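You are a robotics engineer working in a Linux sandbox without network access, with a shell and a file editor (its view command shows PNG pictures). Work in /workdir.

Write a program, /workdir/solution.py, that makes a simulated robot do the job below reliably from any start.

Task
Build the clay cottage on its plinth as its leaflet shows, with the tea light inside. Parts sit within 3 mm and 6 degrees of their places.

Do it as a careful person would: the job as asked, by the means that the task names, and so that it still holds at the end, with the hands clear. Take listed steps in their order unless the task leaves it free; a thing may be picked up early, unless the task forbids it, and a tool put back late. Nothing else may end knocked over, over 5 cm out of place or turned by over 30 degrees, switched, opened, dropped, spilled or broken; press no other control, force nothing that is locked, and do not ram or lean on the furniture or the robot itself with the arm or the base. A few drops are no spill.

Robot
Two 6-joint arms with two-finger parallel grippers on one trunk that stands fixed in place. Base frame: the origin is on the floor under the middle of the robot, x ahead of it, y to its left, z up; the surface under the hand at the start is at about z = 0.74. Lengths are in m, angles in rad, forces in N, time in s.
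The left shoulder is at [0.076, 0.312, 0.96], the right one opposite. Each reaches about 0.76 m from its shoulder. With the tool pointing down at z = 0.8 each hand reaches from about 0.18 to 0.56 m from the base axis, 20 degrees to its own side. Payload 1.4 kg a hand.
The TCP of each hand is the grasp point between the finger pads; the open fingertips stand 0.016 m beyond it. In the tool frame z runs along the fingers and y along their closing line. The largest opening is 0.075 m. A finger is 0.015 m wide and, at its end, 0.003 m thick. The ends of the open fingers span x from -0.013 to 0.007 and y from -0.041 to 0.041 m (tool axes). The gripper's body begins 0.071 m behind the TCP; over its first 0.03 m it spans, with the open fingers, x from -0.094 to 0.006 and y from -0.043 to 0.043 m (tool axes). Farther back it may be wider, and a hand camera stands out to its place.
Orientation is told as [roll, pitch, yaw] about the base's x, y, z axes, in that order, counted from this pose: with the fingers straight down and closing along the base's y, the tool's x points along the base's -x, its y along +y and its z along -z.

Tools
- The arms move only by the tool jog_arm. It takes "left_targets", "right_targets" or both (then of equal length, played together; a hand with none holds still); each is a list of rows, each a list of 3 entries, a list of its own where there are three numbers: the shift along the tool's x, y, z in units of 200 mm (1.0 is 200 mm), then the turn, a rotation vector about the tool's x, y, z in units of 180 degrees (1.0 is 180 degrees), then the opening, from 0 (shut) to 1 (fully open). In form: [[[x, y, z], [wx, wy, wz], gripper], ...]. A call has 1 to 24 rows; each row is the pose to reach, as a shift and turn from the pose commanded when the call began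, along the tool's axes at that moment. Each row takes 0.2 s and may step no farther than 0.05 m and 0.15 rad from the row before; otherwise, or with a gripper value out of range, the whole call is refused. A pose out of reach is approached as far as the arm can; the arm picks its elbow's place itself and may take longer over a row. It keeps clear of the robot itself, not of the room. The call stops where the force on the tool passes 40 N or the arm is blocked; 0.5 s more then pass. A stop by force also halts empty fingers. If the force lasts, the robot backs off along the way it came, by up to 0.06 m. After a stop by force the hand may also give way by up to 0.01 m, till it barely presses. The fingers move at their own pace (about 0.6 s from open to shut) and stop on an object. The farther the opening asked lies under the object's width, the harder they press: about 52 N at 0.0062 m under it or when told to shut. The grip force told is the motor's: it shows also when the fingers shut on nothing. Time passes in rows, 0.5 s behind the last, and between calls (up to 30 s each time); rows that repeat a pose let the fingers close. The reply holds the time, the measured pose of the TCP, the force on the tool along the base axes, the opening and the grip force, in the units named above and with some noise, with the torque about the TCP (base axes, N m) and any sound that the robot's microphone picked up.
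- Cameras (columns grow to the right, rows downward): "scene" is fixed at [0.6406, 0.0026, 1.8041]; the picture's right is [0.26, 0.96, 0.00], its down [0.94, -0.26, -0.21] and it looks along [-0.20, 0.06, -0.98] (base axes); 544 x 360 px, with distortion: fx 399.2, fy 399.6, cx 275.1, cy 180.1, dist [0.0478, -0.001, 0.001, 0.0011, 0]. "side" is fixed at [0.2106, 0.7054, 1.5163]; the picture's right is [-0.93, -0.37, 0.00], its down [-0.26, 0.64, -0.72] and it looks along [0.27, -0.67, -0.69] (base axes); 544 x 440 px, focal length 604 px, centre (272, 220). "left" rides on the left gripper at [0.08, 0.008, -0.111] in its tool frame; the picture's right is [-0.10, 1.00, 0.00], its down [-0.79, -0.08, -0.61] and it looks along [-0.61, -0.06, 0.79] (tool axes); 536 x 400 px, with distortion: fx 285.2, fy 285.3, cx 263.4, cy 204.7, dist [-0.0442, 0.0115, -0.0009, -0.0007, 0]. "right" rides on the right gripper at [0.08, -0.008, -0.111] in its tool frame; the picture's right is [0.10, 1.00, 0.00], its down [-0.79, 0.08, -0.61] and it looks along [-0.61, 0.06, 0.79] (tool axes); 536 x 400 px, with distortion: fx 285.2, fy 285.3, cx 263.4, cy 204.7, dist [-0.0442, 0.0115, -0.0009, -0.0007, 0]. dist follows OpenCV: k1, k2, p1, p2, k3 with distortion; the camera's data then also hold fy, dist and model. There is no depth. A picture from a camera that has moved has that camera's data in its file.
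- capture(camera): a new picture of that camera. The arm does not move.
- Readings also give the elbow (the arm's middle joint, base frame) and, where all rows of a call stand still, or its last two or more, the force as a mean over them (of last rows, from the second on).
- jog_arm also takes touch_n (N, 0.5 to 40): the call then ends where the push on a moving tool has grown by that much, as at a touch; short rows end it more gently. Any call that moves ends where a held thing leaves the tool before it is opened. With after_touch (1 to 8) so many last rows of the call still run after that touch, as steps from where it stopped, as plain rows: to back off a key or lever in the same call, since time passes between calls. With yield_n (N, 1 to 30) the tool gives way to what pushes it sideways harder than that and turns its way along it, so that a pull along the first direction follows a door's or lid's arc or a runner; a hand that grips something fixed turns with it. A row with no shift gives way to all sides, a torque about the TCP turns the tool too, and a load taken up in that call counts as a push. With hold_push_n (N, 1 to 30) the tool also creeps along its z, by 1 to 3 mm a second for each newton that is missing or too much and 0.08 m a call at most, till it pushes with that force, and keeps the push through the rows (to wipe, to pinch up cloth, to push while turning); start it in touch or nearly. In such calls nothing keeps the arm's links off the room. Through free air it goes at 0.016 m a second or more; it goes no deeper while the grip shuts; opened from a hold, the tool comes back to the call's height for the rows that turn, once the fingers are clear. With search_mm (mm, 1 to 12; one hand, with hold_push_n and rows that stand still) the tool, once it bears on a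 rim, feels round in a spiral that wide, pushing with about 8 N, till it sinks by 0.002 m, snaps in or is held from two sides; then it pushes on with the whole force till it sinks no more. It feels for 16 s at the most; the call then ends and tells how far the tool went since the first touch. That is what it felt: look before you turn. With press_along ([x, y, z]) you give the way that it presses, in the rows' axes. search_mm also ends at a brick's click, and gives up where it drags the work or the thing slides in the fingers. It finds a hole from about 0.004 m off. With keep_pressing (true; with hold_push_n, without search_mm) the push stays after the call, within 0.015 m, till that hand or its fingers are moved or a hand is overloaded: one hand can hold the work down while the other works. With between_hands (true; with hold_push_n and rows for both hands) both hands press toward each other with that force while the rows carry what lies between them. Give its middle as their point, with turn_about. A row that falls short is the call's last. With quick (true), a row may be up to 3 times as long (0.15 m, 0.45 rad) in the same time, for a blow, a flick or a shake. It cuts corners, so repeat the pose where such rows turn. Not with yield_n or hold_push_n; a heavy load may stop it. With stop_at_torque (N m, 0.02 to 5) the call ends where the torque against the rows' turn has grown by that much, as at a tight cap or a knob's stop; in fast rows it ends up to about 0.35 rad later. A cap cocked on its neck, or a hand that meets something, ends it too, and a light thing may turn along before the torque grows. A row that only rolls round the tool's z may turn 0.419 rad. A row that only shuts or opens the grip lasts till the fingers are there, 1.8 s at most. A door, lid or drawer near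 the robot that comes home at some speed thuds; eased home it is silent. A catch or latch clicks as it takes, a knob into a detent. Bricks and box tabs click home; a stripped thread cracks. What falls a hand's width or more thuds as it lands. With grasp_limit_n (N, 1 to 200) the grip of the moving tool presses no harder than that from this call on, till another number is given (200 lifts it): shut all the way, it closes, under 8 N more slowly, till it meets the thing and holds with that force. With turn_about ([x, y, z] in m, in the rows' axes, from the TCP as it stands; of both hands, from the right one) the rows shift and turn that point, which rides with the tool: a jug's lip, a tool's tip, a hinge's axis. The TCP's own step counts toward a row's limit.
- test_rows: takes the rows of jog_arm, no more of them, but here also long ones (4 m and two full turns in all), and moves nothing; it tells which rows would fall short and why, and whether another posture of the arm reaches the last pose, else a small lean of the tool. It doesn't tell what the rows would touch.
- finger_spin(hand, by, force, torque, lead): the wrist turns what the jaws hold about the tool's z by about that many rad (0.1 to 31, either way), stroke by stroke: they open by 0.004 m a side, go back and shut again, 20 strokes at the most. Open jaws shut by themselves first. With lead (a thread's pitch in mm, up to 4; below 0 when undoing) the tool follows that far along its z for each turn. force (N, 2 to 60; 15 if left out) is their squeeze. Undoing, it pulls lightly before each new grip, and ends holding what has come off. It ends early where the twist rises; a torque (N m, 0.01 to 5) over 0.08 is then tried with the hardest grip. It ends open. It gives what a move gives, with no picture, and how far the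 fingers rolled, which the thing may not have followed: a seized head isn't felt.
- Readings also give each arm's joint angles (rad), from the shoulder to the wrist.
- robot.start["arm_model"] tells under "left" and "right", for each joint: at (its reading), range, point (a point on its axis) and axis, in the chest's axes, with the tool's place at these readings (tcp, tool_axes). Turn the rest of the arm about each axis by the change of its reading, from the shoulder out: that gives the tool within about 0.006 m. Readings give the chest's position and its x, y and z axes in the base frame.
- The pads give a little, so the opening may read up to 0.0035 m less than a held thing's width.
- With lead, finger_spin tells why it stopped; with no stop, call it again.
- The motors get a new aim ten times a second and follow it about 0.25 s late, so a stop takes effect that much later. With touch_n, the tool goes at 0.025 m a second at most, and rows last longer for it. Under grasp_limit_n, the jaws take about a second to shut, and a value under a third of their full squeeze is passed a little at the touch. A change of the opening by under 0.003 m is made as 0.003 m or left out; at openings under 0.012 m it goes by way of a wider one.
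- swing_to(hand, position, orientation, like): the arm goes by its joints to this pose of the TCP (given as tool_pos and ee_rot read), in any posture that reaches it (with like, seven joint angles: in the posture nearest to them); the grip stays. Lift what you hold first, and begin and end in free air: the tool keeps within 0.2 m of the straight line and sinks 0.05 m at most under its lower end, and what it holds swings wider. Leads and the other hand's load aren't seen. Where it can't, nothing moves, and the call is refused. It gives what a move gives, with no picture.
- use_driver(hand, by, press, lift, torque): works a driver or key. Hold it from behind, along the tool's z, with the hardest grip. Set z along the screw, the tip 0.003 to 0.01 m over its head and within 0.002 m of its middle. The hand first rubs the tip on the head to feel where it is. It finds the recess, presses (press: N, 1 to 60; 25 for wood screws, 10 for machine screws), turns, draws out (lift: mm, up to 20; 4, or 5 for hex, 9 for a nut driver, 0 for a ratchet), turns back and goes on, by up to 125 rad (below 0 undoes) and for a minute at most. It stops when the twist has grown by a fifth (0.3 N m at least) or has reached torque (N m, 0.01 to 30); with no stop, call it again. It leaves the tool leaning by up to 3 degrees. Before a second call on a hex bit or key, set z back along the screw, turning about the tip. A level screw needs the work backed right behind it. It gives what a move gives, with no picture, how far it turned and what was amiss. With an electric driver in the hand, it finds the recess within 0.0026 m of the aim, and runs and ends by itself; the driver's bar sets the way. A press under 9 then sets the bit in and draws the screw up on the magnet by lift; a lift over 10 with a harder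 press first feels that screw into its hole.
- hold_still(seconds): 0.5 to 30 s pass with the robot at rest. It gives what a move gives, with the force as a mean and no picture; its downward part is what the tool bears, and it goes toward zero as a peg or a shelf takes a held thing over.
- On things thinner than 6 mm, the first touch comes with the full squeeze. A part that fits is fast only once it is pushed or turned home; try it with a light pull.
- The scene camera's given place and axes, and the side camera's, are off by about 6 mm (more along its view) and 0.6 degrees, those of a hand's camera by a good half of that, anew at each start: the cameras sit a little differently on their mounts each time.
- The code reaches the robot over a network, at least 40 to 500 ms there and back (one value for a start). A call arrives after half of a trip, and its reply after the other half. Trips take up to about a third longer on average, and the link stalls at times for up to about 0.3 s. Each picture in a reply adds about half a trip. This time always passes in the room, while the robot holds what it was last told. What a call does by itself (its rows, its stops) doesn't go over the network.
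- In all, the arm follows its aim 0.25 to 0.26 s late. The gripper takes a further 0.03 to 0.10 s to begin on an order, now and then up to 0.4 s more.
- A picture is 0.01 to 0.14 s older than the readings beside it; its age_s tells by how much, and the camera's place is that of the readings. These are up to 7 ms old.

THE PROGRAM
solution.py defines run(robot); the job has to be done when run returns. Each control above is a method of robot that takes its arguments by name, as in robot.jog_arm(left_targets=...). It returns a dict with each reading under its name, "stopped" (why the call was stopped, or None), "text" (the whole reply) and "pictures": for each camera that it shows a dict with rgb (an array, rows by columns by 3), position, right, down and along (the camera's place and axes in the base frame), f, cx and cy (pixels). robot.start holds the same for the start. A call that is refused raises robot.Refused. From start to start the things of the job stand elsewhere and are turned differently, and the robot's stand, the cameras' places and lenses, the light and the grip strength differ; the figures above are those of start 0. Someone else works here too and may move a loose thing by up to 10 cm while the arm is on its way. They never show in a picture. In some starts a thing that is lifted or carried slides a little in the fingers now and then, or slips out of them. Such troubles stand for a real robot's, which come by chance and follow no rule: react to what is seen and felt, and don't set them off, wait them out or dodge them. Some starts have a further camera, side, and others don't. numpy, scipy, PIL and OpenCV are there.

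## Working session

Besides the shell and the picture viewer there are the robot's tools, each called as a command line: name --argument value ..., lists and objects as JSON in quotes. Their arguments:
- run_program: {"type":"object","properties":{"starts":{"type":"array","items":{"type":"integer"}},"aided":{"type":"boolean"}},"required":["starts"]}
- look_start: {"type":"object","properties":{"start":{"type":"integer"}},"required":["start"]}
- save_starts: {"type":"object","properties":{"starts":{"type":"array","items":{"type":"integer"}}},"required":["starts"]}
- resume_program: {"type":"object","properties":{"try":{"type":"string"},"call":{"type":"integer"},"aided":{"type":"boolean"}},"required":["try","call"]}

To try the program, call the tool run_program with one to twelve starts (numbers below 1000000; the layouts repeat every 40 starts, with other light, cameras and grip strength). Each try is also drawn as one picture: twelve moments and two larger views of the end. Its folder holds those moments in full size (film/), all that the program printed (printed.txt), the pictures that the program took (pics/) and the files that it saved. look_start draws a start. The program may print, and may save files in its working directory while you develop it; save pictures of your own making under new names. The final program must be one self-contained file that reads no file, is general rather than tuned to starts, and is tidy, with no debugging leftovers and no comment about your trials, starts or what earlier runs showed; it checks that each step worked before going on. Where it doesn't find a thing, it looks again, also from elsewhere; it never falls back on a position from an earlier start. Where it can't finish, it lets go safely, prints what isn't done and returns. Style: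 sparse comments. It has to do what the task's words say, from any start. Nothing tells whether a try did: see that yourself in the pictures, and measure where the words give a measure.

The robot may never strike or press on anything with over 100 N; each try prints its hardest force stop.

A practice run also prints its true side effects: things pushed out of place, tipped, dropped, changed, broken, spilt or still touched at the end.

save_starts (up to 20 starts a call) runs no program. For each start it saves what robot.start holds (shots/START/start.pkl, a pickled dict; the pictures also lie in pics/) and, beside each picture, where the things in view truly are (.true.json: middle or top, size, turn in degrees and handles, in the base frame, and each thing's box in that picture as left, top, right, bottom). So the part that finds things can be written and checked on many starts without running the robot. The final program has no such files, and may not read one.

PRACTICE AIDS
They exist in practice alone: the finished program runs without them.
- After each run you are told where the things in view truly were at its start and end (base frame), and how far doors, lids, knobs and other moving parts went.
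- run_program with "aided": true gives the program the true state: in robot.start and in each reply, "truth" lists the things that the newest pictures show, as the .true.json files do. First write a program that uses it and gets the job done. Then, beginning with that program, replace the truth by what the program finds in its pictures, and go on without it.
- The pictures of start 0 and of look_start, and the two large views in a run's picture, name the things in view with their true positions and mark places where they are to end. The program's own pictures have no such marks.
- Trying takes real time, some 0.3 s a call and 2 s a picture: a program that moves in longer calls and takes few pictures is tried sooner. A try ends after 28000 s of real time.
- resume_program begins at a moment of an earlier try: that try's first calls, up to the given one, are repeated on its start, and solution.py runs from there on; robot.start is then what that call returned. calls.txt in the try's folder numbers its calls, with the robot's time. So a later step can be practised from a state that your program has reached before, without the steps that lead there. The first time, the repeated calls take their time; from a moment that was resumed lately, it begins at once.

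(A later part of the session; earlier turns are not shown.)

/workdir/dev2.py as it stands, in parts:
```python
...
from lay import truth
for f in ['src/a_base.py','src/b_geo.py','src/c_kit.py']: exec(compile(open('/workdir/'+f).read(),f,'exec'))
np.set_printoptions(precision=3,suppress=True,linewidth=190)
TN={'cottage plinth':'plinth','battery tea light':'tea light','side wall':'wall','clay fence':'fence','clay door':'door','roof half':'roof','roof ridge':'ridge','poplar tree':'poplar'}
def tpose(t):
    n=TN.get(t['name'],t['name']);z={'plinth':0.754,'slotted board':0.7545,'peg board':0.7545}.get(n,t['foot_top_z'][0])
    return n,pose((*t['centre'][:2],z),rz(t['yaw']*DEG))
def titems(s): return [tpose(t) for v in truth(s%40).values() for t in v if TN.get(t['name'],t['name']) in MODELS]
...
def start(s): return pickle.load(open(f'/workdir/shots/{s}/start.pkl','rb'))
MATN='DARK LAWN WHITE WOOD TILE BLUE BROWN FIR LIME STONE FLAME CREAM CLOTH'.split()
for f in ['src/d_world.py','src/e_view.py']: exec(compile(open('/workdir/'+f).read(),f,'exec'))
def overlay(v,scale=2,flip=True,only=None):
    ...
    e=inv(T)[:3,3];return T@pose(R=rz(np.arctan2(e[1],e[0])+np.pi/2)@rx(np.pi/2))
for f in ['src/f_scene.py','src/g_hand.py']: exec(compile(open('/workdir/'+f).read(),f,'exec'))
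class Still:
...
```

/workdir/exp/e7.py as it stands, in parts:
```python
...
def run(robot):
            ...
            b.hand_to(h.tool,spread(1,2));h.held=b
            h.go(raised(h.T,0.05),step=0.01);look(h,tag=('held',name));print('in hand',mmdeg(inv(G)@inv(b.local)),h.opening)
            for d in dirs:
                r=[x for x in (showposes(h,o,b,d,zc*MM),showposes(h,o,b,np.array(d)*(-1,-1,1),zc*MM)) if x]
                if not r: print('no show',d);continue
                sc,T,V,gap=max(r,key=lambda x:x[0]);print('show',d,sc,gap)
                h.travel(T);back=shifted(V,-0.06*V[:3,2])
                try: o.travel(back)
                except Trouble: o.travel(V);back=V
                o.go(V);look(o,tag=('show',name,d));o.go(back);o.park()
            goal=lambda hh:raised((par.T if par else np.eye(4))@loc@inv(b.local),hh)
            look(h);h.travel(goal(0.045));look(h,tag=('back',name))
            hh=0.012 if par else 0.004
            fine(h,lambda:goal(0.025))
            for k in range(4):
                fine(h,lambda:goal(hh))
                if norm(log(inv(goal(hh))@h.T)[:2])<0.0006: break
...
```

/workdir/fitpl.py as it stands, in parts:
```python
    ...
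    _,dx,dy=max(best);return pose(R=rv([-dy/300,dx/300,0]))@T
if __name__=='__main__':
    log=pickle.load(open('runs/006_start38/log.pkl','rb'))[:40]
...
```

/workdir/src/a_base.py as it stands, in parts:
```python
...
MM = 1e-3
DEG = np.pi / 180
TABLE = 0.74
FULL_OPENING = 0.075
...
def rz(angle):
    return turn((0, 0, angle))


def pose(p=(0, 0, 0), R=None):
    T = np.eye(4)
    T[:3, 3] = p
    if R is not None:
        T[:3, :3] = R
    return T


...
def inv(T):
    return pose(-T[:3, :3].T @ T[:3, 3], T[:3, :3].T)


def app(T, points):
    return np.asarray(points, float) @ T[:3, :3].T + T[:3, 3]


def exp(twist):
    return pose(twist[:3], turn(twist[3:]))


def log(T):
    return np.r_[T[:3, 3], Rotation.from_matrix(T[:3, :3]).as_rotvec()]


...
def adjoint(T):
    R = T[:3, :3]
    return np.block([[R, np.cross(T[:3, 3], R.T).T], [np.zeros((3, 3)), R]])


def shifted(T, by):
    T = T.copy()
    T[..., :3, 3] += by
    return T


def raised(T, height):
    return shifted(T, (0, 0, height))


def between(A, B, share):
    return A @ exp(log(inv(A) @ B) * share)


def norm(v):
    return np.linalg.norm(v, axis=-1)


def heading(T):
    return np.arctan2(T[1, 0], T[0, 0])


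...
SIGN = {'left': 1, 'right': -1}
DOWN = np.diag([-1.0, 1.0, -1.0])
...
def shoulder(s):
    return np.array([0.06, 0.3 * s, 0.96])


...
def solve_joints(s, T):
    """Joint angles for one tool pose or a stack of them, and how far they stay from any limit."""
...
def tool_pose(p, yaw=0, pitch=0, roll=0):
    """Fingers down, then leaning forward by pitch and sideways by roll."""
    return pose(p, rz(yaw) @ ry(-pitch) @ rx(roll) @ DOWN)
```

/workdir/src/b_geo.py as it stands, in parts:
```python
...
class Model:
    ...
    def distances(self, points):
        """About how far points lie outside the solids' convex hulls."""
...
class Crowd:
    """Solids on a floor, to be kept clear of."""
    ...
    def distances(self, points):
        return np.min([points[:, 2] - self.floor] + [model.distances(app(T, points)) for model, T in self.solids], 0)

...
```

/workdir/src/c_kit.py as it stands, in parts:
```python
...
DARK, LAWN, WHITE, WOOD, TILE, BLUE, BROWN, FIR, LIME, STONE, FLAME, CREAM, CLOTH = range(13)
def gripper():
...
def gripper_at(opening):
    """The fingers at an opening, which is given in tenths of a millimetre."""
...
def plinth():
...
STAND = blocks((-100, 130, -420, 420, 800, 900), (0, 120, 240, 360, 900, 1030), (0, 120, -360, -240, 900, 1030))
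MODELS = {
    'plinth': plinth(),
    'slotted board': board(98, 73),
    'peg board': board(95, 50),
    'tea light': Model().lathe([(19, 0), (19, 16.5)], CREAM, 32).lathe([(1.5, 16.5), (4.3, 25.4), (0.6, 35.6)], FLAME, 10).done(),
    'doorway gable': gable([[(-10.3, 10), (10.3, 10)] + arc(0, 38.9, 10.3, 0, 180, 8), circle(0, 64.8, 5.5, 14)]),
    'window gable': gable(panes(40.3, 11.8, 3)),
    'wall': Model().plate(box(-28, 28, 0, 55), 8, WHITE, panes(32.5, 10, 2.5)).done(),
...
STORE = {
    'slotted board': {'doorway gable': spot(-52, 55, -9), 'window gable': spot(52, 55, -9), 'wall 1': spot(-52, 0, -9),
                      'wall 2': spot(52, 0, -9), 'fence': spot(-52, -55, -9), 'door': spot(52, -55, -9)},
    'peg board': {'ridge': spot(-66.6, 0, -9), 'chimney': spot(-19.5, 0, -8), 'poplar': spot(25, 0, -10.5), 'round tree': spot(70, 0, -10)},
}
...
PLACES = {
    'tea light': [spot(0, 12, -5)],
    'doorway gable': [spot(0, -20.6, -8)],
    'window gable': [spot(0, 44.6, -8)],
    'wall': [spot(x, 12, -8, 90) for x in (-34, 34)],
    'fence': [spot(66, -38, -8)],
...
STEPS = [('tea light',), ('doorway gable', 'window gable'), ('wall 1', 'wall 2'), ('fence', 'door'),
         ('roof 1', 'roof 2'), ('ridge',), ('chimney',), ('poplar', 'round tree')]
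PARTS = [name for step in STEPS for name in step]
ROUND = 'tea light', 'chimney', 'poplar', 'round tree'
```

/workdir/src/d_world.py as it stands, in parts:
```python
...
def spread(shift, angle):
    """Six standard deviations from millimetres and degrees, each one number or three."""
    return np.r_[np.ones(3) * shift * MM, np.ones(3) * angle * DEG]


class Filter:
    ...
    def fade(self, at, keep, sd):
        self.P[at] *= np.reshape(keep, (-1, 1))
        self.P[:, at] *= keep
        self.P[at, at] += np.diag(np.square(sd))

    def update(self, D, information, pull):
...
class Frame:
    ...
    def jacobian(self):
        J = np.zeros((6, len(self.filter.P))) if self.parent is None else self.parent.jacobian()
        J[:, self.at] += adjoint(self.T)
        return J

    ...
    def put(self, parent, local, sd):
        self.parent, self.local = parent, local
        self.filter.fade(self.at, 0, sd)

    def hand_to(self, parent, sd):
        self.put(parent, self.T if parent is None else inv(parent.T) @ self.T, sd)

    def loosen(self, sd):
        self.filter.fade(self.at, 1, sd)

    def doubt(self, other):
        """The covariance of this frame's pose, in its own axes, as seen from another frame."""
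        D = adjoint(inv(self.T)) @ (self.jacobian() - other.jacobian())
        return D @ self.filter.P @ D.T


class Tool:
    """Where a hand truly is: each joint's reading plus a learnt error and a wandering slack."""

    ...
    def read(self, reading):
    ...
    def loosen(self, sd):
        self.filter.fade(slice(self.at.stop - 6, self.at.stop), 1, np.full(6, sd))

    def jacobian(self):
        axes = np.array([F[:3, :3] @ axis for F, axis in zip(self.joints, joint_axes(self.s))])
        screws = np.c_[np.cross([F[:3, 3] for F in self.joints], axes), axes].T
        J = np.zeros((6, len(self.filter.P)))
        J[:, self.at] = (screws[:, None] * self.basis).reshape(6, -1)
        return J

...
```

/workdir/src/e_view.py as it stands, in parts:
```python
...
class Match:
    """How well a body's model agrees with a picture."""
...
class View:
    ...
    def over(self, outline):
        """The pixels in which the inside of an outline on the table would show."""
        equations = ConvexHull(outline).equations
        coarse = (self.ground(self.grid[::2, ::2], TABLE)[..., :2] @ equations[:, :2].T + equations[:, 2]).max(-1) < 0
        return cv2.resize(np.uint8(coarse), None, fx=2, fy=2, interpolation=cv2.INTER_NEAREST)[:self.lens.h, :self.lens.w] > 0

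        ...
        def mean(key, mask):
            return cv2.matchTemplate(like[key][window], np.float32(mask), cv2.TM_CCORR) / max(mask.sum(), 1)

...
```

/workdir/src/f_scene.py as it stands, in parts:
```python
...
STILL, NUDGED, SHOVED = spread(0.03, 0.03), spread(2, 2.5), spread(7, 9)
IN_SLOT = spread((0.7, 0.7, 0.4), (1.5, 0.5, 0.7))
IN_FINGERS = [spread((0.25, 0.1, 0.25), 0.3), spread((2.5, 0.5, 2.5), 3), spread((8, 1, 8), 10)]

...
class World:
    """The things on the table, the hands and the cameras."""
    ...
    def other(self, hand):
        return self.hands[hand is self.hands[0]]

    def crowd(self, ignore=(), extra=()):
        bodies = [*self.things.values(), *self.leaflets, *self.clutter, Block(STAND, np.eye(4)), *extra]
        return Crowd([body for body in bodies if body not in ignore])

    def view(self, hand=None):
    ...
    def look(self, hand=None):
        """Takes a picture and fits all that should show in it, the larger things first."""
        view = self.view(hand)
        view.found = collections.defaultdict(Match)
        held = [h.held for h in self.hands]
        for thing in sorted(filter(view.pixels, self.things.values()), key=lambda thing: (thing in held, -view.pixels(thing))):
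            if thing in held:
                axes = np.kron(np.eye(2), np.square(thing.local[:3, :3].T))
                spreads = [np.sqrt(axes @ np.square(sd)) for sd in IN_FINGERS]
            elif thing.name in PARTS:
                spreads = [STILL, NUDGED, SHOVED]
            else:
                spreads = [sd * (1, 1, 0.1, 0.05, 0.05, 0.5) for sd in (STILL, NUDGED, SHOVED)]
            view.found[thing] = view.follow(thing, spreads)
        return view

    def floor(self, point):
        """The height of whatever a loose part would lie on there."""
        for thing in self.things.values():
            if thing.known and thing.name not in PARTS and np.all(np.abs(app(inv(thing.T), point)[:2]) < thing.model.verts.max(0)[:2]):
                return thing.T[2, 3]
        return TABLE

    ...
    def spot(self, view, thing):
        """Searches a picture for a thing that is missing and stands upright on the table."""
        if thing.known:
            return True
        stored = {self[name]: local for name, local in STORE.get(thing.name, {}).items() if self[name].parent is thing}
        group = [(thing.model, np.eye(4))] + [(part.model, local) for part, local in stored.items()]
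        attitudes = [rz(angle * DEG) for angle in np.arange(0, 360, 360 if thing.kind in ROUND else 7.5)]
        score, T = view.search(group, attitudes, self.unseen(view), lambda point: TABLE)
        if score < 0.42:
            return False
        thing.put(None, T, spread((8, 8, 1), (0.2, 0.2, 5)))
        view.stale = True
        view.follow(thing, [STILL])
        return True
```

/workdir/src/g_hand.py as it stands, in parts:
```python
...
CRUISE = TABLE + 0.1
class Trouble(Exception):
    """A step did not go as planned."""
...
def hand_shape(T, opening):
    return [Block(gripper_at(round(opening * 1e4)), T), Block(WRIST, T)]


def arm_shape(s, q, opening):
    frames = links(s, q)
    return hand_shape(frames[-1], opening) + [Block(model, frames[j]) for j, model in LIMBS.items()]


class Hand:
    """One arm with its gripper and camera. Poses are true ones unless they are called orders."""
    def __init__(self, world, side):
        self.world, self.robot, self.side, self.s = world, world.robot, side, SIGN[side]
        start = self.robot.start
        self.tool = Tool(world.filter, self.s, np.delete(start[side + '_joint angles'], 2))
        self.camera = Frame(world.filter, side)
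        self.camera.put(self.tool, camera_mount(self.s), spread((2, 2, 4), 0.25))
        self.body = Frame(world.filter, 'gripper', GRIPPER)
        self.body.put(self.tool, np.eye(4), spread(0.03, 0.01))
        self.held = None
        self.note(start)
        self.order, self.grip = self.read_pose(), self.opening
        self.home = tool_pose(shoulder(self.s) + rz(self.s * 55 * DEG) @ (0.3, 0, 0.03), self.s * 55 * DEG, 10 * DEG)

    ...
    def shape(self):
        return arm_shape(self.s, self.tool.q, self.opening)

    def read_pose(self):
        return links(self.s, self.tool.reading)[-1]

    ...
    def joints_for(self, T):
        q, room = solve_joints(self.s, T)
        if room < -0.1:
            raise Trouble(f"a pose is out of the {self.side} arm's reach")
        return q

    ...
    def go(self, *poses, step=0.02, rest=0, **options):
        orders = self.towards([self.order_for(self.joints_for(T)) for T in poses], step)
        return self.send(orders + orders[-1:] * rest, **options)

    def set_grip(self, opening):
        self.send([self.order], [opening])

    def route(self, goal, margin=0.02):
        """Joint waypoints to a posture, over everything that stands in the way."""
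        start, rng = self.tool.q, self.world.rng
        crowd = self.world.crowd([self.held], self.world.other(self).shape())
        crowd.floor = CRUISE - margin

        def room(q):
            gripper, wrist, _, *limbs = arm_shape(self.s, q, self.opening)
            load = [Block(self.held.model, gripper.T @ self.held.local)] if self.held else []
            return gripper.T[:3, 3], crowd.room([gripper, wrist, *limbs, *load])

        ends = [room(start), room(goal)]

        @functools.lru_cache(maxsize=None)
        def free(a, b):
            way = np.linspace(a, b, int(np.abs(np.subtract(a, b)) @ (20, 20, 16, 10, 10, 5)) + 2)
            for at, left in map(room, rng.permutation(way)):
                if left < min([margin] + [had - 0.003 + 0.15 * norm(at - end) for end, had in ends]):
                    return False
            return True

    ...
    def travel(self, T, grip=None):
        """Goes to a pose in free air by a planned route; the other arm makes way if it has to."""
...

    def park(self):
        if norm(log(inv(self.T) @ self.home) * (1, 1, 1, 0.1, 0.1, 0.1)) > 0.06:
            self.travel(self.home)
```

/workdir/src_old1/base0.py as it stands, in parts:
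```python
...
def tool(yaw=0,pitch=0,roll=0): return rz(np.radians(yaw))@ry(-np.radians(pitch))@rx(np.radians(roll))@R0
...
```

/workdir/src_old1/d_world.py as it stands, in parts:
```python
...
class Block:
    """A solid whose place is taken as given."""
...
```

```bash
cd /workdir && python3 - <<'E'
p='src/d_world.py';s=open(p).read()
s=s.replace('''        self.parent, self.local = parent, local
        self.filter.fade(self.at, 0, sd)
''','''        self.parent, self.local = parent, local
        self.filter.fade(self.at, 0, np.zeros(6))
        self.loosen(sd)
''')
s=s.replace('''    def loosen(self, sd):
        self.filter.fade(self.at, 1, sd)

    def doubt(self, other):
        """The covariance of this frame's pose, in its own axes, as seen from another frame."""
        D = adjoint(inv(self.T)) @ (self.jacobian() - other.jacobian())
        return D @ self.filter.P @ D.T
''','''    def loosen(self, sd):
        """Adds doubt along the frame's own axes, or along those of the tool that holds it."""
        A = (adjoint(inv(self.local)) if self.model and isinstance(self.parent, Tool) else np.eye(6)) * sd
        if self.kind in ROUND:
            A[5] = 0
        self.filter.P[self.at, self.at] += A @ A.T

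    def seen_at(self, T, camera, sd):
        D = adjoint(inv(self.T)) @ (self.jacobian() - camera.jacobian())
        self.filter.update(D, np.diag(sd ** -2), log(inv(self.T) @ T) / sd ** 2)
''')
s=s.replace('''    def loosen(self, sd):
        self.filter.fade(slice(self.at.stop - 6, self.at.stop), 1, np.full(6, sd))

''','')
open(p,'w').write(s)
p='src/f_scene.py';s=open(p).read()
s=s.replace("IN_FINGERS = [spread((0.25, 0.1, 0.25), 0.3), spread((2.5, 0.5, 2.5), 3), spread((8, 1, 8), 10)]",
"IN_FINGERS = [spread((0.25, 0.1, 0.25), (0.15, 0.3, 0.15)), spread((2.5, 0.4, 2.5), (1, 3, 1)), spread((7, 0.5, 7), (1, 12, 1))]")
s=s.replace('''                axes = np.kron(np.eye(2), np.square(thing.local[:3, :3].T))
                spreads = [np.sqrt(axes @ np.square(sd)) for sd in IN_FINGERS]
''','''                spreads = IN_FINGERS
''')
s=s.replace('''        thing.put(None, T, spread((8, 8, 1), (0.2, 0.2, 5)))
        view.stale = True
''','''        thing.put(None, T, spread((60, 60, 0.7), (0.15, 0.15, 20)))
        thing.seen_at(T, view.camera, spread((4, 4, 30), (10, 10, 4)))
        view.stale = True
''')
open(p,'w').write(s)
p='src/g_hand.py';s=open(p).read()
s=s.replace('''        crowd.floor = CRUISE - margin

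        def room(q):
            gripper, wrist, _, *limbs = arm_shape(self.s, q, self.opening)
            load = [Block(self.held.model, gripper.T @ self.held.local)] if self.held else []
            return gripper.T[:3, 3], crowd.room([gripper, wrist, *limbs, *load])
''','''        unknown = Crowd([], CRUISE - margin)

        def room(q):
            gripper, wrist, _, *limbs = arm_shape(self.s, q, self.opening)
            blocks = [gripper, wrist, *limbs] + ([Block(self.held.model, gripper.T @ self.held.local)] if self.held else [])
            return gripper.T[:3, 3], np.array([crowd.room(blocks), unknown.room(blocks)])
''')
s=s.replace('''                if left < min([margin] + [had - 0.003 + 0.15 * norm(at - end) for end, had in ends]):
                    return False
''','''                needed = np.minimum(*[had - 0.003 + np.array([0.15, 0.3]) * norm(at - end) for end, had in ends])
                if np.any(left < needed.clip(max=margin)):
                    return False
''')
s=s.replace('''    def park(self):''','''    def over(self, T, least):
        """A pose at least that far over another, at cruising height where the arm reaches so far."""
        inward = np.r_[(shoulder(self.s) - T[:3, 3])[:2], 0]
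        rise = max(least, CRUISE + 0.02 - T[2, 3] + (0.05 if self.held else 0))
        for height, pull in itertools.product(np.linspace(rise, least, 4), (0, 0.015, 0.03, -0.02)):
            above = shifted(raised(T, height), inward / norm(inward) * pull)
            if solve_joints(self.s, above)[1] > 0.03 and self.world.crowd([self.held]).room(hand_shape(above, self.opening)) > 0.015:
                return above
        return raised(T, least)

    def park(self):''')
open(p,'w').write(s)
E
cat > src/h_plan.py <<'E'


# ---------------------------------------------------------------- choosing grasps and viewpoints

# Per kind, in millimetres and degrees: the point between the pads, the closing line's heading,
# the width there, how far the TCP stays behind that point, and a cost for the less sure holds.
GABLE_PINCHES = [(0, 0, 68, 0, 8, 0, 0), (16, 0, 57, 0, 8, 0, 0.3), (-16, 0, 57, 0, 8, 0, 0.3)]
PINCHES = {
    'plinth': [(x, y, -3.5, yaw + flip, width, 11.5, cost) for flip in (0, 180)
               for x, y, yaw, width, cost in [(0, 12, 0, 56.4, 0), (0, 12, 90, 59.2, 0), (0, 58.5, 0, 19, 0.5), (54, -55, 0, 26.1, 0.7)]],
    'tea light': [(0, 0, 12, 0, 38, 10, 0), (0, 0, 14, 0, 38, 11, 0.2)],
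    'doorway gable': GABLE_PINCHES,
    'window gable': GABLE_PINCHES,
    'wall': [(x, 0, z, 0, 8, 0, abs(x) / 60 + (z - 45) / 40) for x in (0, -12, 12) for z in (45, 52)],
    'fence': [(x, 0, 30, 0, 7, 1, abs(x) / 50) for x in (0, -11, 11)],
    'door': [(0, 0, 38, 0, 7, 0, 0)],
    'roof': [(2, 0, 15, yaw, 20, 10.5, 0) for yaw in (0, 180)] + [(0, 0, 7.5, yaw, 48.4, 11.5, 1.5) for yaw in (90, 270)],
    'ridge': [(0, y, 16.5, 90, 22, 9, abs(y) / 50) for y in (0, -20, 20)],
    'chimney': [(0, 0, 24, 0, 18.5, 8, 0)],
    'poplar': [(0, 0, 38, 0, 24.5, 6, 0)],
    'round tree': [(0, 0, 26, 0, 32, 7, 0)],
}
# The heights over its place at which a part may catch on the way down.
GATES = {'tea light': [0.005], 'wall': [0.065, 0.008], 'roof': [0.0], 'ridge': [0.009], 'poplar': [0.01], 'round tree': [0.01]}
TAKE_GAP, LEAVE_GAP, STROKE = 0.013, 0.008, 0.045
HOPELESS = 6.0
Plan = collections.namedtuple('Plan', 'cost hand width take leave')


def gates(kind):
    return GATES.get(kind, [0.008])


def symmetry(kind):
    return np.array([spot(0, 0, 0, yaw) for yaw in range(0, 360, 20 if kind in ROUND else 360 if kind in ('roof', 'plinth') else 180)])


@functools.lru_cache(maxsize=None)
def grasps(kind):
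    """Tool poses in the part's frame, with their widths and costs."""
    itself = Crowd([] if kind == 'plinth' else [Block(MODELS[kind], np.eye(4))], -1)
    found = [(spot(x, y, z, yaw) @ tool_pose((0, 0, 0), pitch=pitch * DEG) @ spot(0, 0, -depth), width * MM, cost)
             for x, y, z, yaw, width, depth, cost in PINCHES[kind] for pitch in range(-60, 61, 10)]
    return tuple(map(np.array, zip(*[(G, width, cost) for G, width, cost in found if itself.room(hand_shape(G, width + 0.004)) > 0])))


def strain(s, tools, stroke):
    """What it costs an arm to hold tool poses and to rise from them."""
    room = np.minimum(solve_joints(s, tools)[1], solve_joints(s, raised(tools, stroke))[1] + 0.04)
    lean = ((np.arcsin(-tools[..., 2, 0].clip(-1, 1)) - 10 * DEG) / (50 * DEG)) ** 2 + tools[..., 2, 1] ** 2
    return np.where(room > 0.07, lean + 1.5 * (1 - room / 0.3).clip(0) ** 2, np.inf)


class Stand:
    """A part at one pose, with each grasp in each of the part's symmetric turns."""

    def __init__(self, kind, T, bodies, gap, stroke=STROKE):
        self.G, self.widths, self.base_costs = grasps(kind)
        self.turns, self.T, self.gap, self.stroke = symmetry(kind), T, gap, stroke
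        self.tools = T @ self.turns @ self.G[:, None]
        flat = [body for body in bodies if body.model.mats[0] in (LAWN, WOOD)]
        self.flat, self.tall = Crowd(flat), Crowd([body for body in bodies if body not in flat], 0)
        self.closeness = np.full(self.tools.shape[:2], np.nan)

    def costs(self, move=np.eye(4)):
        """Per arm, grasp and turn, with the part and its surroundings moved as given."""
        strains = np.array([strain(s, move @ self.tools, self.stroke) for s in SIGN.values()])
        for g, k in np.argwhere(np.isfinite(strains).any(0) & np.isnan(self.closeness)):
            low, high = (hand_shape(raised(self.tools[g, k], h), self.widths[g] + self.gap) for h in (0, 0.02))
            room = self.tall.room(low + high) if self.flat.room(low) > 0.0004 else 0
            self.closeness[g, k] = 2 * np.exp(-room / 0.003) + 0.4 * np.exp(-room / 0.015) if room > 0.0012 else np.inf
        return strains + np.nan_to_num(self.closeness, nan=np.inf, posinf=np.inf)


def best_plan(world, source, target, noise=0.0):
    """The cheapest grasp that suits both stands."""
    takes, leaves = source.costs(), target.costs()
    total = takes.min(2) + leaves.min(2) + source.base_costs + world.rng.uniform(0, noise, takes.shape[:2])
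    h, g = np.unravel_index(total.argmin(), total.shape)
    take = source.turns[takes[h, g].argmin()] @ source.G[g]
    leave = target.T @ target.turns[leaves[h, g].argmin()] @ source.G[g] @ inv(take)
    return Plan(total[h, g], world.hands[h], source.widths[g], take, leave)


def finished_before(name):
    """The parts that may be on the plinth when this one comes, at their places."""
    step = next(k for k, names in enumerate(STEPS) if name in names)
    earlier = [other for names in STEPS[:step + 1] for other in names if other != name]
    return [(other.rstrip(' 12'), PLACES[other.rstrip(' 12')][other.endswith('2')]) for other in earlier]


def viewpoint(world, hands, points, distance, steepness, ignore=(), busy=(), across=np.zeros(3)):
    """A hand, and a pose from which its camera sees the points from about that far and that steeply."""
    rng, n, target = world.rng, 4000, points.mean(0)
    options = []
    for hand in hands:
        T = np.tile(np.eye(4), (n, 1, 1))
        T[:, :3, :3] = Rotation.from_euler('xyz', rng.uniform((-25, -45, -180), (25, 20, 180), (n, 3)), degrees=True).as_matrix() @ DOWN
        seen = rng.uniform((-0.5, -0.55, 1), (0.5, -0.15, 1), (n, 3))
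        seen *= (rng.uniform(0.85, 1.6, n) * distance / norm(seen))[:, None]
        T[:, :3, 3] = target - np.einsum('nij,nj->ni', T[:, :3, :3], app(hand.camera.local, seen))
        T[0], seen[0] = hand.T, app(inv(hand.camera.T), target)
        eyes = (T @ hand.camera.local)[:, :3, 3]
        rays = (target - eyes) / norm(seen)[:, None]
        q, room = solve_joints(hand.s, T)
        cost = ((np.arcsin(-rays[:, 2]) - steepness) / (20 * DEG)) ** 2 + 2 * np.abs(np.log(norm(seen) / distance)) + 1.5 * np.abs(rays @ across)
        cost += 0.1 * norm(q - hand.tool.q) + 0.5 * np.abs(seen[:, 0] / seen[:, 2]) - 0.4 * (np.arange(n) == 0)
        usable = (room > 0.12) & (T[:, 2, 3] > CRUISE + 0.02) & (np.abs(seen[:, 0]) < 0.55 * seen[:, 2]) & (np.abs(seen[:, 1] / seen[:, 2] + 0.35) < 0.25)
        options += [(cost[k], hand, T[k], q[k], eyes[k]) for k in np.flatnonzero(usable)]
    crowd, screens = world.crowd(extra=busy), world.crowd(ignore, busy)
    best = np.inf, None, None
    for cost, hand, T, q, eye in sorted(options, key=lambda option: option[0]):
        if cost > best[0]:
            break
        lines = points + np.linspace(0.04, 0.85, 45)[:, None, None] * (eye - points)
        cost += 4 * np.mean(screens.distances(lines.reshape(-1, 3)).reshape(45, -1).min(0) < 0)
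        if cost < best[0]:
            gripper, wrist, _, *limbs = arm_shape(hand.s, q, FULL_OPENING)
            if crowd.room([gripper, wrist, *limbs]) > 0.028:
                best = cost, hand, T
    return best[1:]
E
cat > src/i_job.py <<'E'


# ---------------------------------------------------------------- the job

HOVER = 0.003
PECKS = np.array([(0, 0), (0, 0), (0, 0), (0, 1), (0, -1), (1, 0), (-1, 0), (0, 0)]) * 0.8 * MM
GROUND = Block(None, np.eye(4))


def landmarks(model, T, below=np.inf):
    points = model.points[model.points[:, 2] < below]
    return app(T, points[::1 + len(points) // 16])


class Job:
    def __init__(self, robot):
        self.world = World(robot)
        self.hands, self.plinth = self.world.hands, self.world.plinth
        self.parts = [self.world[name] for name in PARTS]

    # ------------------------------------------------------------ finding

    def free_hands(self):
        return [hand for hand in self.hands if not hand.held]

    def look_at(self, points, distance=0.24, steepness=50 * DEG, hands=None, **options):
        hand, T = viewpoint(self.world, hands or self.free_hands(), points, distance, steepness, **options)
        if hand is None:
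            raise Trouble('no camera can be brought to see the place')
        if norm(log(inv(hand.T) @ T)) > 1e-6:
            hand.travel(T, FULL_OPENING)
        return self.world.look(hand)

    def inspect(self, thing):
        """Whether a close look shows the thing where it is thought to be."""
        across = np.zeros(3)
        for _ in range(3):
            view = self.look_at(landmarks(thing.model, thing.T), 0.2 + thing.model.radius / 2, ignore=[thing], across=across)
            if thing.kind == 'roof' and thing.parent is None:
                view.found[thing] = view.follow(thing, [NUDGED], [thing.local, thing.local @ spot(0, 0, 0, 180)], 1)
            if view.found[thing].good or view.found[thing].absent:
                return view.found[thing].good
            across = view.camera.T[:3, 2] * (2, 2, 0)
        return False

    def views_of_table(self):
        for hand in self.free_hands():
            hand.park()
        yield self.world.look()
        for x, y in itertools.product((0.38, 0.56), (0, 0.22, -0.22)):
            yield self.look_at(np.array([[x, y, TABLE + 0.03]]), 0.34, 65 * DEG)

    def locate(self, thing):
        """Makes sure where a thing is, searching the table if it isn't where it was."""
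        if thing.known and self.inspect(thing):
            return
        if thing.parent:
            self.locate(thing.parent)
            if self.inspect(thing):
                return
        thing.parent = thing.local = None
        for view in self.views_of_table():
            if self.world.spot(view, thing) and self.inspect(thing):
                return
            thing.local = None
        raise Trouble(f'the {thing.kind} is nowhere to be seen')

    def get_bearings(self):
        """Finds everything, and lets each arm learn its errors by seeing the plinth from several postures."""
        world = self.world
        for hand in self.hands:
            hand.park()
        world.survey()
        if not self.plinth.known:
            self.locate(self.plinth)
        for hand in self.hands:
            across = np.zeros(3)
            for distance, steepness, opening in (0.32, 65, FULL_OPENING), (0.26, 50, 0.03), (0.24, 60, FULL_OPENING):
                view = self.look_at(landmarks(self.plinth.model, self.plinth.T), distance, steepness * DEG, [hand], ignore=[self.plinth], across=across)
                view.follow(hand.body, [0 * STILL])
                across = view.camera.T[:3, 2] * (2, 2, 0)
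            hand.park()
        for thing in world.things.values():
            if thing.parent is None:
                self.locate(thing)

    # ------------------------------------------------------------ planning

    def places(self, part):
        """The part's free places, each as the thing it rests on and the pose there."""
        if part.kind == 'chimney':
            return [(self.world['ridge'], inv(PLACES['ridge'][0]) @ PLACES['chimney'][0])]
        twins = [other for other in self.parts if other.kind == part.kind and other is not part and other.known]
        return [(self.plinth, place) for place in PLACES[part.kind]
                if all(norm((self.plinth.T @ place - twin.T)[:3, 3]) > 0.012 for twin in twins)]

    def misplacement(self, part):
        """The distance and the angle from the nearest of the part's places."""
        errors = []
        for place, S in itertools.product(PLACES[part.kind], symmetry(part.kind)):
            E = inv(self.plinth.T @ place @ S) @ part.T
            angle = np.arccos(min(E[2, 2], 1)) if part.kind in ROUND else norm(log(E)[3:])
            middle = part.model.middle * (0, 0, 1)
            errors.append((norm(app(E, middle) - middle), angle))
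        return min(errors, key=lambda error: error[0] + 0.03 * error[1])

    def seated(self, part):
        return part.known and part.parent is self.plinth and np.all(np.less(self.misplacement(part), (2.4 * MM, 4.5 * DEG)))

    def stand(self, part, T=None, gap=TAKE_GAP, stroke=STROKE):
        bodies = [body for body in self.world.bodies() if body is not part]
        return Stand(part.kind, part.T if T is None else T, bodies, gap, stroke)

    def berth(self, part, T):
        return self.stand(part, T, LEAVE_GAP, max(STROKE, gates(part.kind)[0] + 0.012))

    def direct_plan(self, part, noise):
        source = self.stand(part)
        plans = [(best_plan(self.world, source, self.berth(part, base.T @ place), noise), base) for base, place in self.places(part)]
        return min(plans, key=lambda pair: pair[0].cost)

    def clear_for(self, thing, T, margin):
        """Whether a thing would stand on the table at that pose without touching anything."""
        riders = [body for body in self.world.things.values() if body is thing or body.parent is thing and body.known]
        crowd, sides = self.world.crowd(riders), ConvexHull(self.world.top).equations
        crowd.floor = 0
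        overhang = (app(T, thing.model.verts)[:, :2] @ sides[:, :2].T + sides[:, 2]).max()
        return overhang < 0.01 and crowd.room([Block(body.model, T @ inv(thing.T) @ body.T) for body in riders]) > margin - thing.model.fuzz

    def relay_plan(self, part):
        """A move to a free spot on the table from which the part can be taken to its place."""
        source, rng = self.stand(part), self.world.rng
        alone = Stand(part.kind, part.T, [], TAKE_GAP)
        takes = source.costs().min(2) + source.base_costs
        leaves = np.min([self.berth(part, base.T @ place).costs().min(2) for base, place in self.places(part)], 0) + source.base_costs
        spots = []
        for x, y, yaw in rng.uniform((0.26, -0.34, -np.pi), (0.56, 0.34, np.pi), (400, 3)):
            T = pose((x, y, part.T[2, 3] - self.world.floor(part.T[:3, 3]) + TABLE), rz(yaw) @ part.T[:3, :3])
            there = alone.costs(T @ inv(part.T)).min(2)
            spots.append(((takes + there).min() + (there + leaves).min() + norm(T[:3, 3] - part.T[:3, 3]), T))
        for cost, T in sorted(spots, key=lambda pair: pair[0]):
            if np.isfinite(cost) and self.clear_for(part, T, 0.03):
                target = self.stand(part, T)
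                plan = best_plan(self.world, source, target)
                if np.isfinite(plan.cost + (target.costs().min(2) + leaves).min()):
                    return plan
        raise Trouble(f'no grasp brings the {part.kind} to its place')

    def effort(self, part):
        """How hard the part is to bring to its place, as a function of how it and the plinth are moved."""
        source = self.stand(part)
        bodies = [self.plinth] + [Block(MODELS[kind], self.plinth.T @ place) for kind, place in finished_before(part.name)]
        target = Stand(part.kind, self.plinth.T @ PLACES[part.kind][part.name.endswith('2')], bodies, LEAVE_GAP, max(STROKE, gates(part.kind)[0] + 0.012))
        dearest = 2.5 if part.kind in ('tea light', 'roof') else HOPELESS
        takes, leaves = source.costs().min(2), target.costs().min(2)

        def cost(thing, move):
            first = source.costs(move).min(2) if thing is part.parent else takes
            second = target.costs(move).min(2) if thing is self.plinth else leaves
            return (first.clip(max=dearest) + second.clip(max=HOPELESS) + source.base_costs).min()
        return cost

    def bring_near(self, thing):
        """Slides the plinth or a board to where the arms manage its parts, if they don't where it is."""
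        rng = self.world.rng
        efforts = [self.effort(part) for part in self.parts if part.known and not self.seated(part) and thing in (self.plinth, part.parent)]
        now = [effort(thing, np.eye(4)) for effort in efforts]
        if max(now, default=0) < 4:
            return
        options = []
        for shift, angle in zip(rng.normal(0, 0.05, (300, 2)), rng.normal(0, 20 * DEG, 300) * (thing is self.plinth)):
            inward = (0.36, 0.3 * (thing is not self.plinth) * np.sign(thing.T[1, 3])) - thing.T[:2, 3]
            shift = shift + inward * rng.uniform(0, 0.8)
            T = shifted(thing.T @ pose(R=rz(angle)), (*shift, 0))
            if all(self.clear_for(thing, between(thing.T, T, share), 0.01 * share) for share in (1, 0.6, 0.3)):
                costs = np.array([effort(thing, T @ inv(thing.T)) for effort in efforts])
                options.append((costs.sum() + costs.max() + (10 if thing is self.plinth else 40) * norm(shift) + abs(angle), T))
        for cost, T in sorted(options, key=lambda pair: pair[0])[:12]:
            if cost < sum(now) + max(now) and self.slide(thing, T):
                return

    # ------------------------------------------------------------ handling

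    def see(self, hand, thing):
        if not self.world.look(hand).found[thing].good:
            raise Trouble(f'the {thing.kind} is not where it was')

    def grasp(self, part, plan, gap=TAKE_GAP):
        hand = plan.hand
        hand.travel(hand.over(part.T @ plan.take, STROKE), plan.width + gap)
        self.see(hand, part)
        for height in STROKE, 0.022:
            hand.go(raised(part.T @ plan.take, height))
            self.see(hand, part)
        for _ in range(3):
            hand.go(raised(part.T @ plan.take, -0.001), step=0.008)
            self.world.look(hand)
            if norm(log(inv(part.T @ plan.take) @ hand.T)[:3]) < 0.0025:
                break
        hand.set_grip(0)
        if not -0.005 < hand.opening - plan.width < 0.003:
            self.release(hand, plan.width + gap)
            raise Trouble(f'the fingers missed the {part.kind}')

    def release(self, hand, opening):
        hand.set_grip(opening)
        hand.go(raised(hand.T, 0.015), hand.over(hand.T, STROKE), step=0.012)

    def slide(self, thing, T):
        """Drags the plinth by its grooves, or a board by a part that stands in it. Returns whether a grasp allowed it."""
        move, options = T @ inv(thing.T), []
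        for handle in [thing] if thing is self.plinth else [part for part in self.parts if part.parent is thing]:
            stand = self.stand(handle, gap=0.006 if handle is thing else TAKE_GAP)
            total = stand.costs() + stand.costs(move) + stand.base_costs[:, None] + 15 * norm(handle.local[:2, 3]) * (handle is not thing)
            h, g, k = np.unravel_index(total.argmin(), total.shape)
            options.append((Plan(total[h, g, k], self.hands[h], stand.widths[g], stand.turns[k] @ stand.G[g], None), handle, stand.gap))
        if not options or np.isinf(min(plan.cost for plan, _, _ in options)):
            return False
        plan, handle, gap = min(options, key=lambda option: option[0].cost)
        hand = plan.hand
        self.grasp(handle, plan, gap)
        in_hand, height = inv(hand.T) @ thing.T, hand.T[2, 3]
        hand.go(raised(T @ inv(in_hand), -0.001), step=0.008, rest=2)
        hand.order = hand.read_pose()
        now = hand.T @ in_hand
        thing.put(None, pose((*now[:2, 3], T[2, 3]), rz(heading(now))), spread((3, 3, 0.5), (0.1, 0.1, 3)))
        self.release(hand, plan.width + gap)
        self.locate(thing)
        return True

    def pick(self, part, plan):
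        hand = plan.hand
        self.grasp(part, plan)
        offset = log(inv(hand.T) @ part.T @ plan.take) * (1, 0, 1, 0, 1, 0)
        part.put(hand.tool, exp(offset) @ inv(plan.take), spread((1, 0.3, 1), (0.6, 1.5, 0.6)))
        hand.held, hand.width = part, plan.width
        hand.go(raised(hand.T, 0.02), raised(hand.T, STROKE), step=0.01)
        self.check_hold(hand)
        hand.go(hand.over(hand.T, 0))

    def check_hold(self, hand):
        part = hand.held
        if hand.opening < hand.width - 0.005:
            hand.held = part.parent = part.local = None
            raise Trouble(f'the {part.kind} slipped out of the fingers')
        return self.world.look(hand)

    def place(self, hand, base, place):
        """Lowers the held part to a pose on a base, trying anew wherever it catches, and lets go."""
        world, part = self.world, hand.held
        stops = [0.0] if base is GROUND else gates(part.kind)

        def goal(height, aside=(0, 0)):
            return base.T @ place @ pose((*aside, height)) @ inv(part.local)

        def height():
            return app(inv(base.T @ place) @ part.T, (0, 0, 0))[2]

        def watch():
            self.check_hold(hand)
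            if watcher:
                world.look(watcher)

        hand.travel(hand.over(goal(stops[0]), 0.02))
        if self.check_hold(hand).found[base].absent:
            raise Trouble(f'the {base.kind} is not where it was')
        busy = [block for h in (0, stops[0] + STROKE) for block in arm_shape(hand.s, hand.joints_for(goal(h)), hand.opening)] + hand.shape()
        points = landmarks(part.model, base.T @ place @ pose((0, 0, stops[-1] + HOVER)), 0.025)
        watcher, T = viewpoint(world, [world.other(hand)], points, 0.24, 30 * DEG, [part], busy, (goal(0) @ hand.camera.local)[:3, 2] * (1.5, 1.5, 0))
        if watcher:
            watcher.travel(T, FULL_OPENING)
        hand.go(goal(stops[0] + 0.015))
        watch()
        upslope = np.array([-0.0025 if part.kind == 'roof' and base is not GROUND else 0, 0])
        for stop in stops:
            for aside in PECKS:
                hand.go(goal(stop + HOVER, aside + upslope), step=0.008)
                watch()
                depth = stop - 0.012 if stop > 0.02 else -0.004
                hand.go(goal(depth, aside + upslope), goal(depth, aside - upslope), step=0.003)
                watch()
                if height() < max(stop - 0.005, 0.002):
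                    break
            else:
                hand.go(goal(stops[0] + 0.02), step=0.008)
                raise Trouble(f'the {part.kind} does not go into its place')
        part.hand_to(None if base is GROUND else self.plinth, spread(0.7, 1))
        hand.held = None
        self.release(hand, hand.width + LEAVE_GAP)
        if not any([world.look(h).found[part].good for h in (hand, watcher) if h]):
            self.locate(part)

    # ------------------------------------------------------------ the whole

    def advance(self, part, noise):
        """Takes the next step that brings a part to its place."""
        if not part.known:
            self.locate(part)
        plan, base = self.direct_plan(part, noise)
        if plan.cost > HOPELESS:
            plan, base = self.relay_plan(part), GROUND
        place = inv(base.T) @ plan.leave
        self.pick(part, plan)
        self.place(plan.hand, base, place)

    def build(self):
        self.get_bearings()
        stood = {board: self.world[board].T for board in STORE}
        for name in 'slotted board', 'peg board', 'plinth':
            self.bring_near(self.world[name])
        for part in self.parts:
            for attempt in range(4):
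                if self.seated(part):
                    break
                try:
                    self.advance(part, 0.5 * attempt)
                except Trouble as trouble:
                    print('Trouble:', trouble)
                    if any(hand.held for hand in self.hands):
                        raise
                    self.locate(part)
            if part.name == 'window gable' and norm((self.world['slotted board'].T - stood['slotted board'])[:3, 3]) > 0.03:
                self.slide(self.world['slotted board'], stood['slotted board'])
        for hand in self.hands:
            hand.park()


def run(robot):
    job = Job(robot)
    job.build()
E
python3 - <<'E'
p='/workdir/src/f_scene.py';s=open(p).read()
s=s.replace('''    def crowd(self, ignore=(), extra=()):
        bodies = [*self.things.values(), *self.leaflets, *self.clutter, Block(STAND, np.eye(4)), *extra]
        return Crowd([body for body in bodies if body not in ignore])
''','''    def bodies(self):
        return [body for body in (*self.things.values(), *self.leaflets, *self.clutter, Block(STAND, np.eye(4))) if body.known]

    def crowd(self, ignore=(), extra=()):
        return Crowd([body for body in (*self.bodies(), *extra) if body not in ignore])
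''')
open(p,'w').write(s)
p='/workdir/src/g_hand.py';s=open(p).read()
s=s.replace("        self.held = None\n","        self.held, self.width = None, 0.0\n")
open(p,'w').write(s)
E
cat > oracle.py <<'E'
# planning-only dry run: perfect arms, no pictures after the survey
import os;os.environ['OMP_NUM_THREADS']=os.environ['OPENBLAS_NUM_THREADS']='1'
exec(open('dev2.py').read())
for f in ['src/h_plan.py','src/i_job.py']: exec(compile(open('/workdir/'+f).read(),f,'exec'))
cv2.setNumThreads(1)
import traceback
class Dry(Still):
    def __init__(s,n): super().__init__(n);s.t=0;s.looks=0;s.calls=0
def send(h,orders,grips=None,**o):
    r=h.robot;r.calls+=1;r.t+=0.2*len(orders)+0.9
    q,room=solve_joints(h.s,np.array(orders))
    if room.min()<-0.15: LOG.append('!unreach %.2f'%room.min())
    h.order=orders[-1];h.tool.read(q[-1]);h.grip=(grips or [h.grip])[-1];h.opening=h.grip if h.grip>0 else h.expect;h.body.model=gripper_at(round(h.opening*1e4));return True
Hand.send=send
class FV:
    def __init__(s,c): s.camera=c;s.found=collections.defaultdict(lambda:Match(100,1,500,1))
    def follow(s,*a): return Match(100,1,500,1)
def look(w,hand=None): w.robot.looks+=1;return FV(hand.camera if hand else w.overhead)
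World.look=look
_survey=World.survey
def survey(w):
    q=[h.tool.reading for h in w.hands]
    for h in w.hands: h.tool.read(np.delete(w.robot.start[h.side+'_joint angles'],2))
    _survey(w)
    for h,a in zip(w.hands,q): h.tool.read(a)
    seen=set();it=titems(w.robot.n)
    for k,T in it:
        if k in('plinth','slotted board','peg board','tea light','roof'):
            n=k if k!='roof' else 'roof 2' if 'roof 1' in seen else 'roof 1';seen.add(n);w[n].put(None,T,STILL)
    for b,sl in STORE.items():
        if b not in seen:
            for k,T in it:
                if k in sl: w[b].put(None,T@inv(sl[k]),STILL)
    w.clutter=[c for c in w.clutter if all(norm((app(c.T,c.model.middle)-w[n].T[:3,3])[:2])>0.09 for n in w.things if w[n].known)]
World.survey=survey
def wrap(name,f):
    g=getattr(Job,name)
    def h(j,*a,**k):
        f(j,*a);return g(j,*a,**k)
    setattr(Job,name,h)
def pit(T): return round(np.arcsin(-T[2,0])*57.3)
def lg(j,part,plan,*a):
    plan.hand.expect=plan.width-0.001
    LOG.append('%s:%s%.1f/%d%s'%(part.name[:3]+part.name[-1],plan.hand.side[0].upper(),plan.cost,pit(part.T@plan.take),'' if plan.leave is None or pit(plan.leave@plan.take)==pit(part.T@plan.take) else '>%d'%pit(plan.leave@plan.take)))
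wrap('grasp',lg)
wrap('slide',lambda j,t,T:LOG.append('SLIDE %s %s %d'%(t.name[:4],((T-t.T)[:2,3]*1e3).round().astype(int).tolist(),log(inv(t.T)@T)[5]*57.3)))
wrap('relay_plan',lambda j,p:LOG.append('RELAY'))
_vp=viewpoint
def viewpoint(w,hands,points,*a,**k):
    h,T=_vp(w,hands,points,*a,**k)
    if len(a)>3:
        d=(T@h.camera.local)[:3,3]-points.mean(0) if h else None
        LOG.append('(w%d,%d)'%(norm(d)*100,np.arcsin(d[2]/norm(d))*57.3) if h else '(NOWATCH)')
    return h,T
def release(j,hand,opening,_r=Job.release):
    for p in j.parts:
        if p.parent is j.plinth: p.local=min((pl@S for pl in PLACES[p.kind] for S in symmetry(p.kind)),key=lambda T:norm(log(inv(T)@p.local)*[30,30,30,1,1,1]))
        elif p.parent is None and p.known: p.local[2,3]=TABLE
    _r(j,hand,opening)
Job.release=release
if __name__=='__main__':
  for n in eval(sys.argv[1]):
    LOG=[];t0=time.time();r=Dry(n);r.n=n;j=Job(r)
    try: j.build();res='OK' if all(map(j.seated,j.parts)) else 'UNSEATED'
    except Trouble as e: res='FAIL '+str(e)
    except Exception: res=traceback.format_exc()
    print(n,res,'cpu %.0f sim %.0f looks %d calls %d'%(time.time()-t0,r.t,r.looks,r.calls),' '.join(LOG),flush=True)
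E
timeout 550 python3 oracle.py '[38]' & timeout 550 python3 oracle.py '[0]'; wait
```

```text
38 OK cpu 42 sim 704 looks 216 calls 228 teat:L0.1/10 (w34,38) dooe:L0.1/10 (w37,33) wine:L0.1/10 (w31,33) wal1:L2.1/30 (w34,31) wal2:L2.2/30 (w34,38) fene:L0.5/0 (w37,28) door:L0.4/0 (w31,26) roo1:R0.6/0>35 (w30,31) RELAY roo2:R0.1/10 (w35,26) roo2:L1.9/20>-15 (w33,28) ride:L1.1/0 (w29,26) chiy:R0.4/10 (w27,30) popr:R0.7/0 (w37,41) roue:L1.1/40 (w31,37)
0 OK cpu 44 sim 763 looks 245 calls 270 SLIDE slot [-40, -2] 0 wal1:L1.1/10 SLIDE plin [-28, -35] -24 plih:L0.1/10 teat:L2.2/40 (w31,32) dooe:L0.2/10 (w32,31) wine:L0.3/20 (w32,40) SLIDE slot [40, 2] 0 wal1:L0.9/10 wal1:L2.1/30 (w37,36) wal2:L2.2/30 (w31,25) fene:L0.8/20 (w30,29) door:L0.4/0 (w30,25) RELAY roo1:R2.5/40 (w32,35) roo1:L0.7/0>35 (w30,29) RELAY roo2:R0.5/30 (w32,36) roo2:R2.8/30>24 (w25,31) ride:R1.1/10 (w30,25) chiy:R0.5/10 (w30,23) popr:R0.5/-10 (w35,30) roue:R0.8/-10 (w33,24)
```

```bash
cd /workdir && df -h /workdir | tail -1 && cat > dev_live.py <<'E'


import pickle,time,traceback
np.set_printoptions(precision=1,suppress=True,linewidth=250)
_F=[None];_S=[];_N=[3];_T=[0];_TR=[None];_J=[None]
def say(*a):
    if _F[0] is None: _F[0]=open('log.txt','w')
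    print('%4.0f'%_T[0],*a,file=_F[0],flush=True)
def mmdeg(T): return '[%s]'%' '.join('%.1f'%v for v in log(T)*[1e3,1e3,1e3,57.3,57.3,57.3])
SHORT={'slotted board':'SB','peg board':'PB','plinth':'PL','tea light':'tea','doorway gable':'gD','window gable':'gW','wall 1':'w1','wall 2':'w2','roof 1':'r1','roof 2':'r2','round tree':'rnd','chimney':'chi','poplar':'pop','fence':'fen','ridge':'rid'}
def sn(b): return SHORT.get(b.name,b.name)
def near_place(w,p):
    pl=[w.plinth.T@a@S for a in PLACES[p.kind] for S in symmetry(p.kind)]
    E=min((inv(T)@p.T for T in pl),key=lambda E:norm(log(E)*[30,30,10,1,1,1]))
    return E
class _R:
    def __init__(s,r): s.r=r;s.start=r.start;s.Refused=r.Refused
    def capture(s,**k):
        r=s.r.capture(**k);_N[0]+=1;_TR[0]=r.get('truth');return r
    def __getattr__(s,n):
        def f(**k):
            try: r=getattr(s.r,n)(**k)
            except s.Refused as e: say('REFUSED',str(e)[:200]);raise
            _T[0]=r.get('t',_T[0]);s.last=r
            if r.get('stopped') or any(x in r['text'] for x in('reach','sound','heard','thud','click','crack')): say('TEXT',r.get('stopped'),[l for l in r['text'].splitlines() if not l.startswith(('left_','right_','chest','t:'))])
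            return r
        return f
def _state(w):
    nm=lambda o:None if o is None else o.name if isinstance(o,Frame) else 'tool%d'%o.s
    return dict(P=np.float32(w.filter.P),frames={o.name+str(k):(nm(o.parent),o.local) for k,o in enumerate(w.filter.owners) if isinstance(o,Frame)},
      tools=[{k:v for k,v in vars(h.tool).items() if k!='filter'} for h in w.hands],hands=[(h.opening,nm(h.held),getattr(h.camera,'cloth',None)) for h in w.hands],top=w.top)
_look=World.look
def look(w,hand=None):
    st=_state(w);t0=time.process_time();before={b:(b.parent,b.local) for b in w.things.values() if b.known};v=_look(w,hand)
    _S.append(dict(n=_N[0],side=hand.side if hand else 'scene',before=st,after={k:x for k,x in _state(w).items() if k!='P'},truth=_TR[0]))
    j=_J[0];focus=[b for b in v.found if b is j.focus or b is j.focus.parent or b is w.plinth or (not v.found[b].good and v.found[b].edges>=30)]
    out=['%s:%d/%.2f/%.2f'%(sn(b),v.found[b].edges,v.found[b].fit,v.found[b].fill) for b in focus]
    for b,(par,loc) in before.items():
        d=log(inv(loc)@b.local)
        if norm(d[:3])>0.0015 or norm(d[3:])>0.035: out.append('MOVED %s%s'%(sn(b),mmdeg(inv(loc)@b.local)))
    p=j.focus;e=''
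    if p.known and p.name in PARTS and w.plinth.known and norm(near_place(w,p)[:3,3])<0.1: e='at'+mmdeg(near_place(w,p))
    elif p.known and j.plan and not j.plan.hand.held and hand is j.plan.hand: e='to'+mmdeg(inv(p.T@j.plan.take)@hand.T)
    f=w.robot.last.get((j.plan.hand.side if j.plan else 'left')+'_ft_force') if hasattr(w.robot,'last') else ''
    say('  #%d'%_N[0],hand.side[0].upper() if hand else 'S',e,f,*out,'%.1fs'%(time.process_time()-t0))
    return v
World.look=look
def _wrap(name,before=None,after=None):
    g=getattr(Job,name)
    def h(j,*a,**k):
        if before: before(j,*a)
        try: r=g(j,*a,**k)
        except Trouble as t:
            if not hasattr(t,'said'): t.said=1;say('TROUBLE in',name,t)
            raise
        if after: after(j,r,*a)
        return r
    setattr(Job,name,h)
def _pit(T): return round(np.arcsin(-T[2,0])*57.3)
def _grasp(j,p,plan,*a):
    j.focus,j.plan=p,plan;say('GRASP',p.name,plan.hand.side,'cost %.1f pitch %d'%(plan.cost,_pit(p.T@plan.take)),(p.T[:3,3]*1e3).round(),'take',(plan.take[:3,3]*1e3).round())
def _loc(j,t): j.focus,j.plan=t,None;say('LOCATE',t.name,t.known)
_wrap('grasp',_grasp,lambda j,r,p,plan,*a:say('  gripped %.1f of %.1f'%(plan.hand.opening*1e3,plan.width*1e3)))
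_wrap('locate',_loc,lambda j,r,t:say('  found',t.name,(t.T[:3,3]*1e3).round(),round(heading(t.T)*57.3)))
_wrap('place',lambda j,h,b,p:say('PLACE',h.held.name,'in hand',mmdeg(j.plan.take@h.held.local) if j.plan else ''),lambda j,r,h,b,p:say('DONE',j.focus.name,mmdeg(near_place(j.world,j.focus)),j.seated(j.focus)))
_wrap('slide',lambda j,t,T:say('SLIDE',t.name,((T-t.T)[:2,3]*1e3).round(),round(log(inv(t.T)@T)[5]*57.3)))
_wrap('relay_plan',lambda j,p:say('RELAY',p.name))
_wrap('release',lambda j,h,o:say('  release'))
_wrap('advance')
_init=Job.__init__
def init(j,robot): _init(j,robot);_J[0]=j;j.focus,j.plan=j.plinth,None
Job.__init__=init
_run=run
def run(robot):
    t0=time.time()
    try: _run(_R(robot))
    except Exception: say(traceback.format_exc());print(traceback.format_exc()[-300:])
    j=_J[0];say('END real %.0f cpu %.0f'%(time.time()-t0,time.process_time()),[p.name for p in j.parts if not j.seated(p)])
    pickle.dump(_S,open('log.pkl','wb'))
E
cat > mk.sh <<'E'
#!/bin/bash
cd /workdir; cat src/[a-z]_*.py "$@" > solution.py; python3 -c "exec(open('solution.py').read())"
E
./mk.sh dev_live.py && (nohup python3 oracle.py 'range(1,40)' > /tmp/or1.txt 2>&1 &) ; (nohup bash -c 'sleep 120; top -b -n 1 | head -15' > /tmp/top.txt 2>&1 &)
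```

```text
/dev/vda        252G  1.9G   80G   3% /
```

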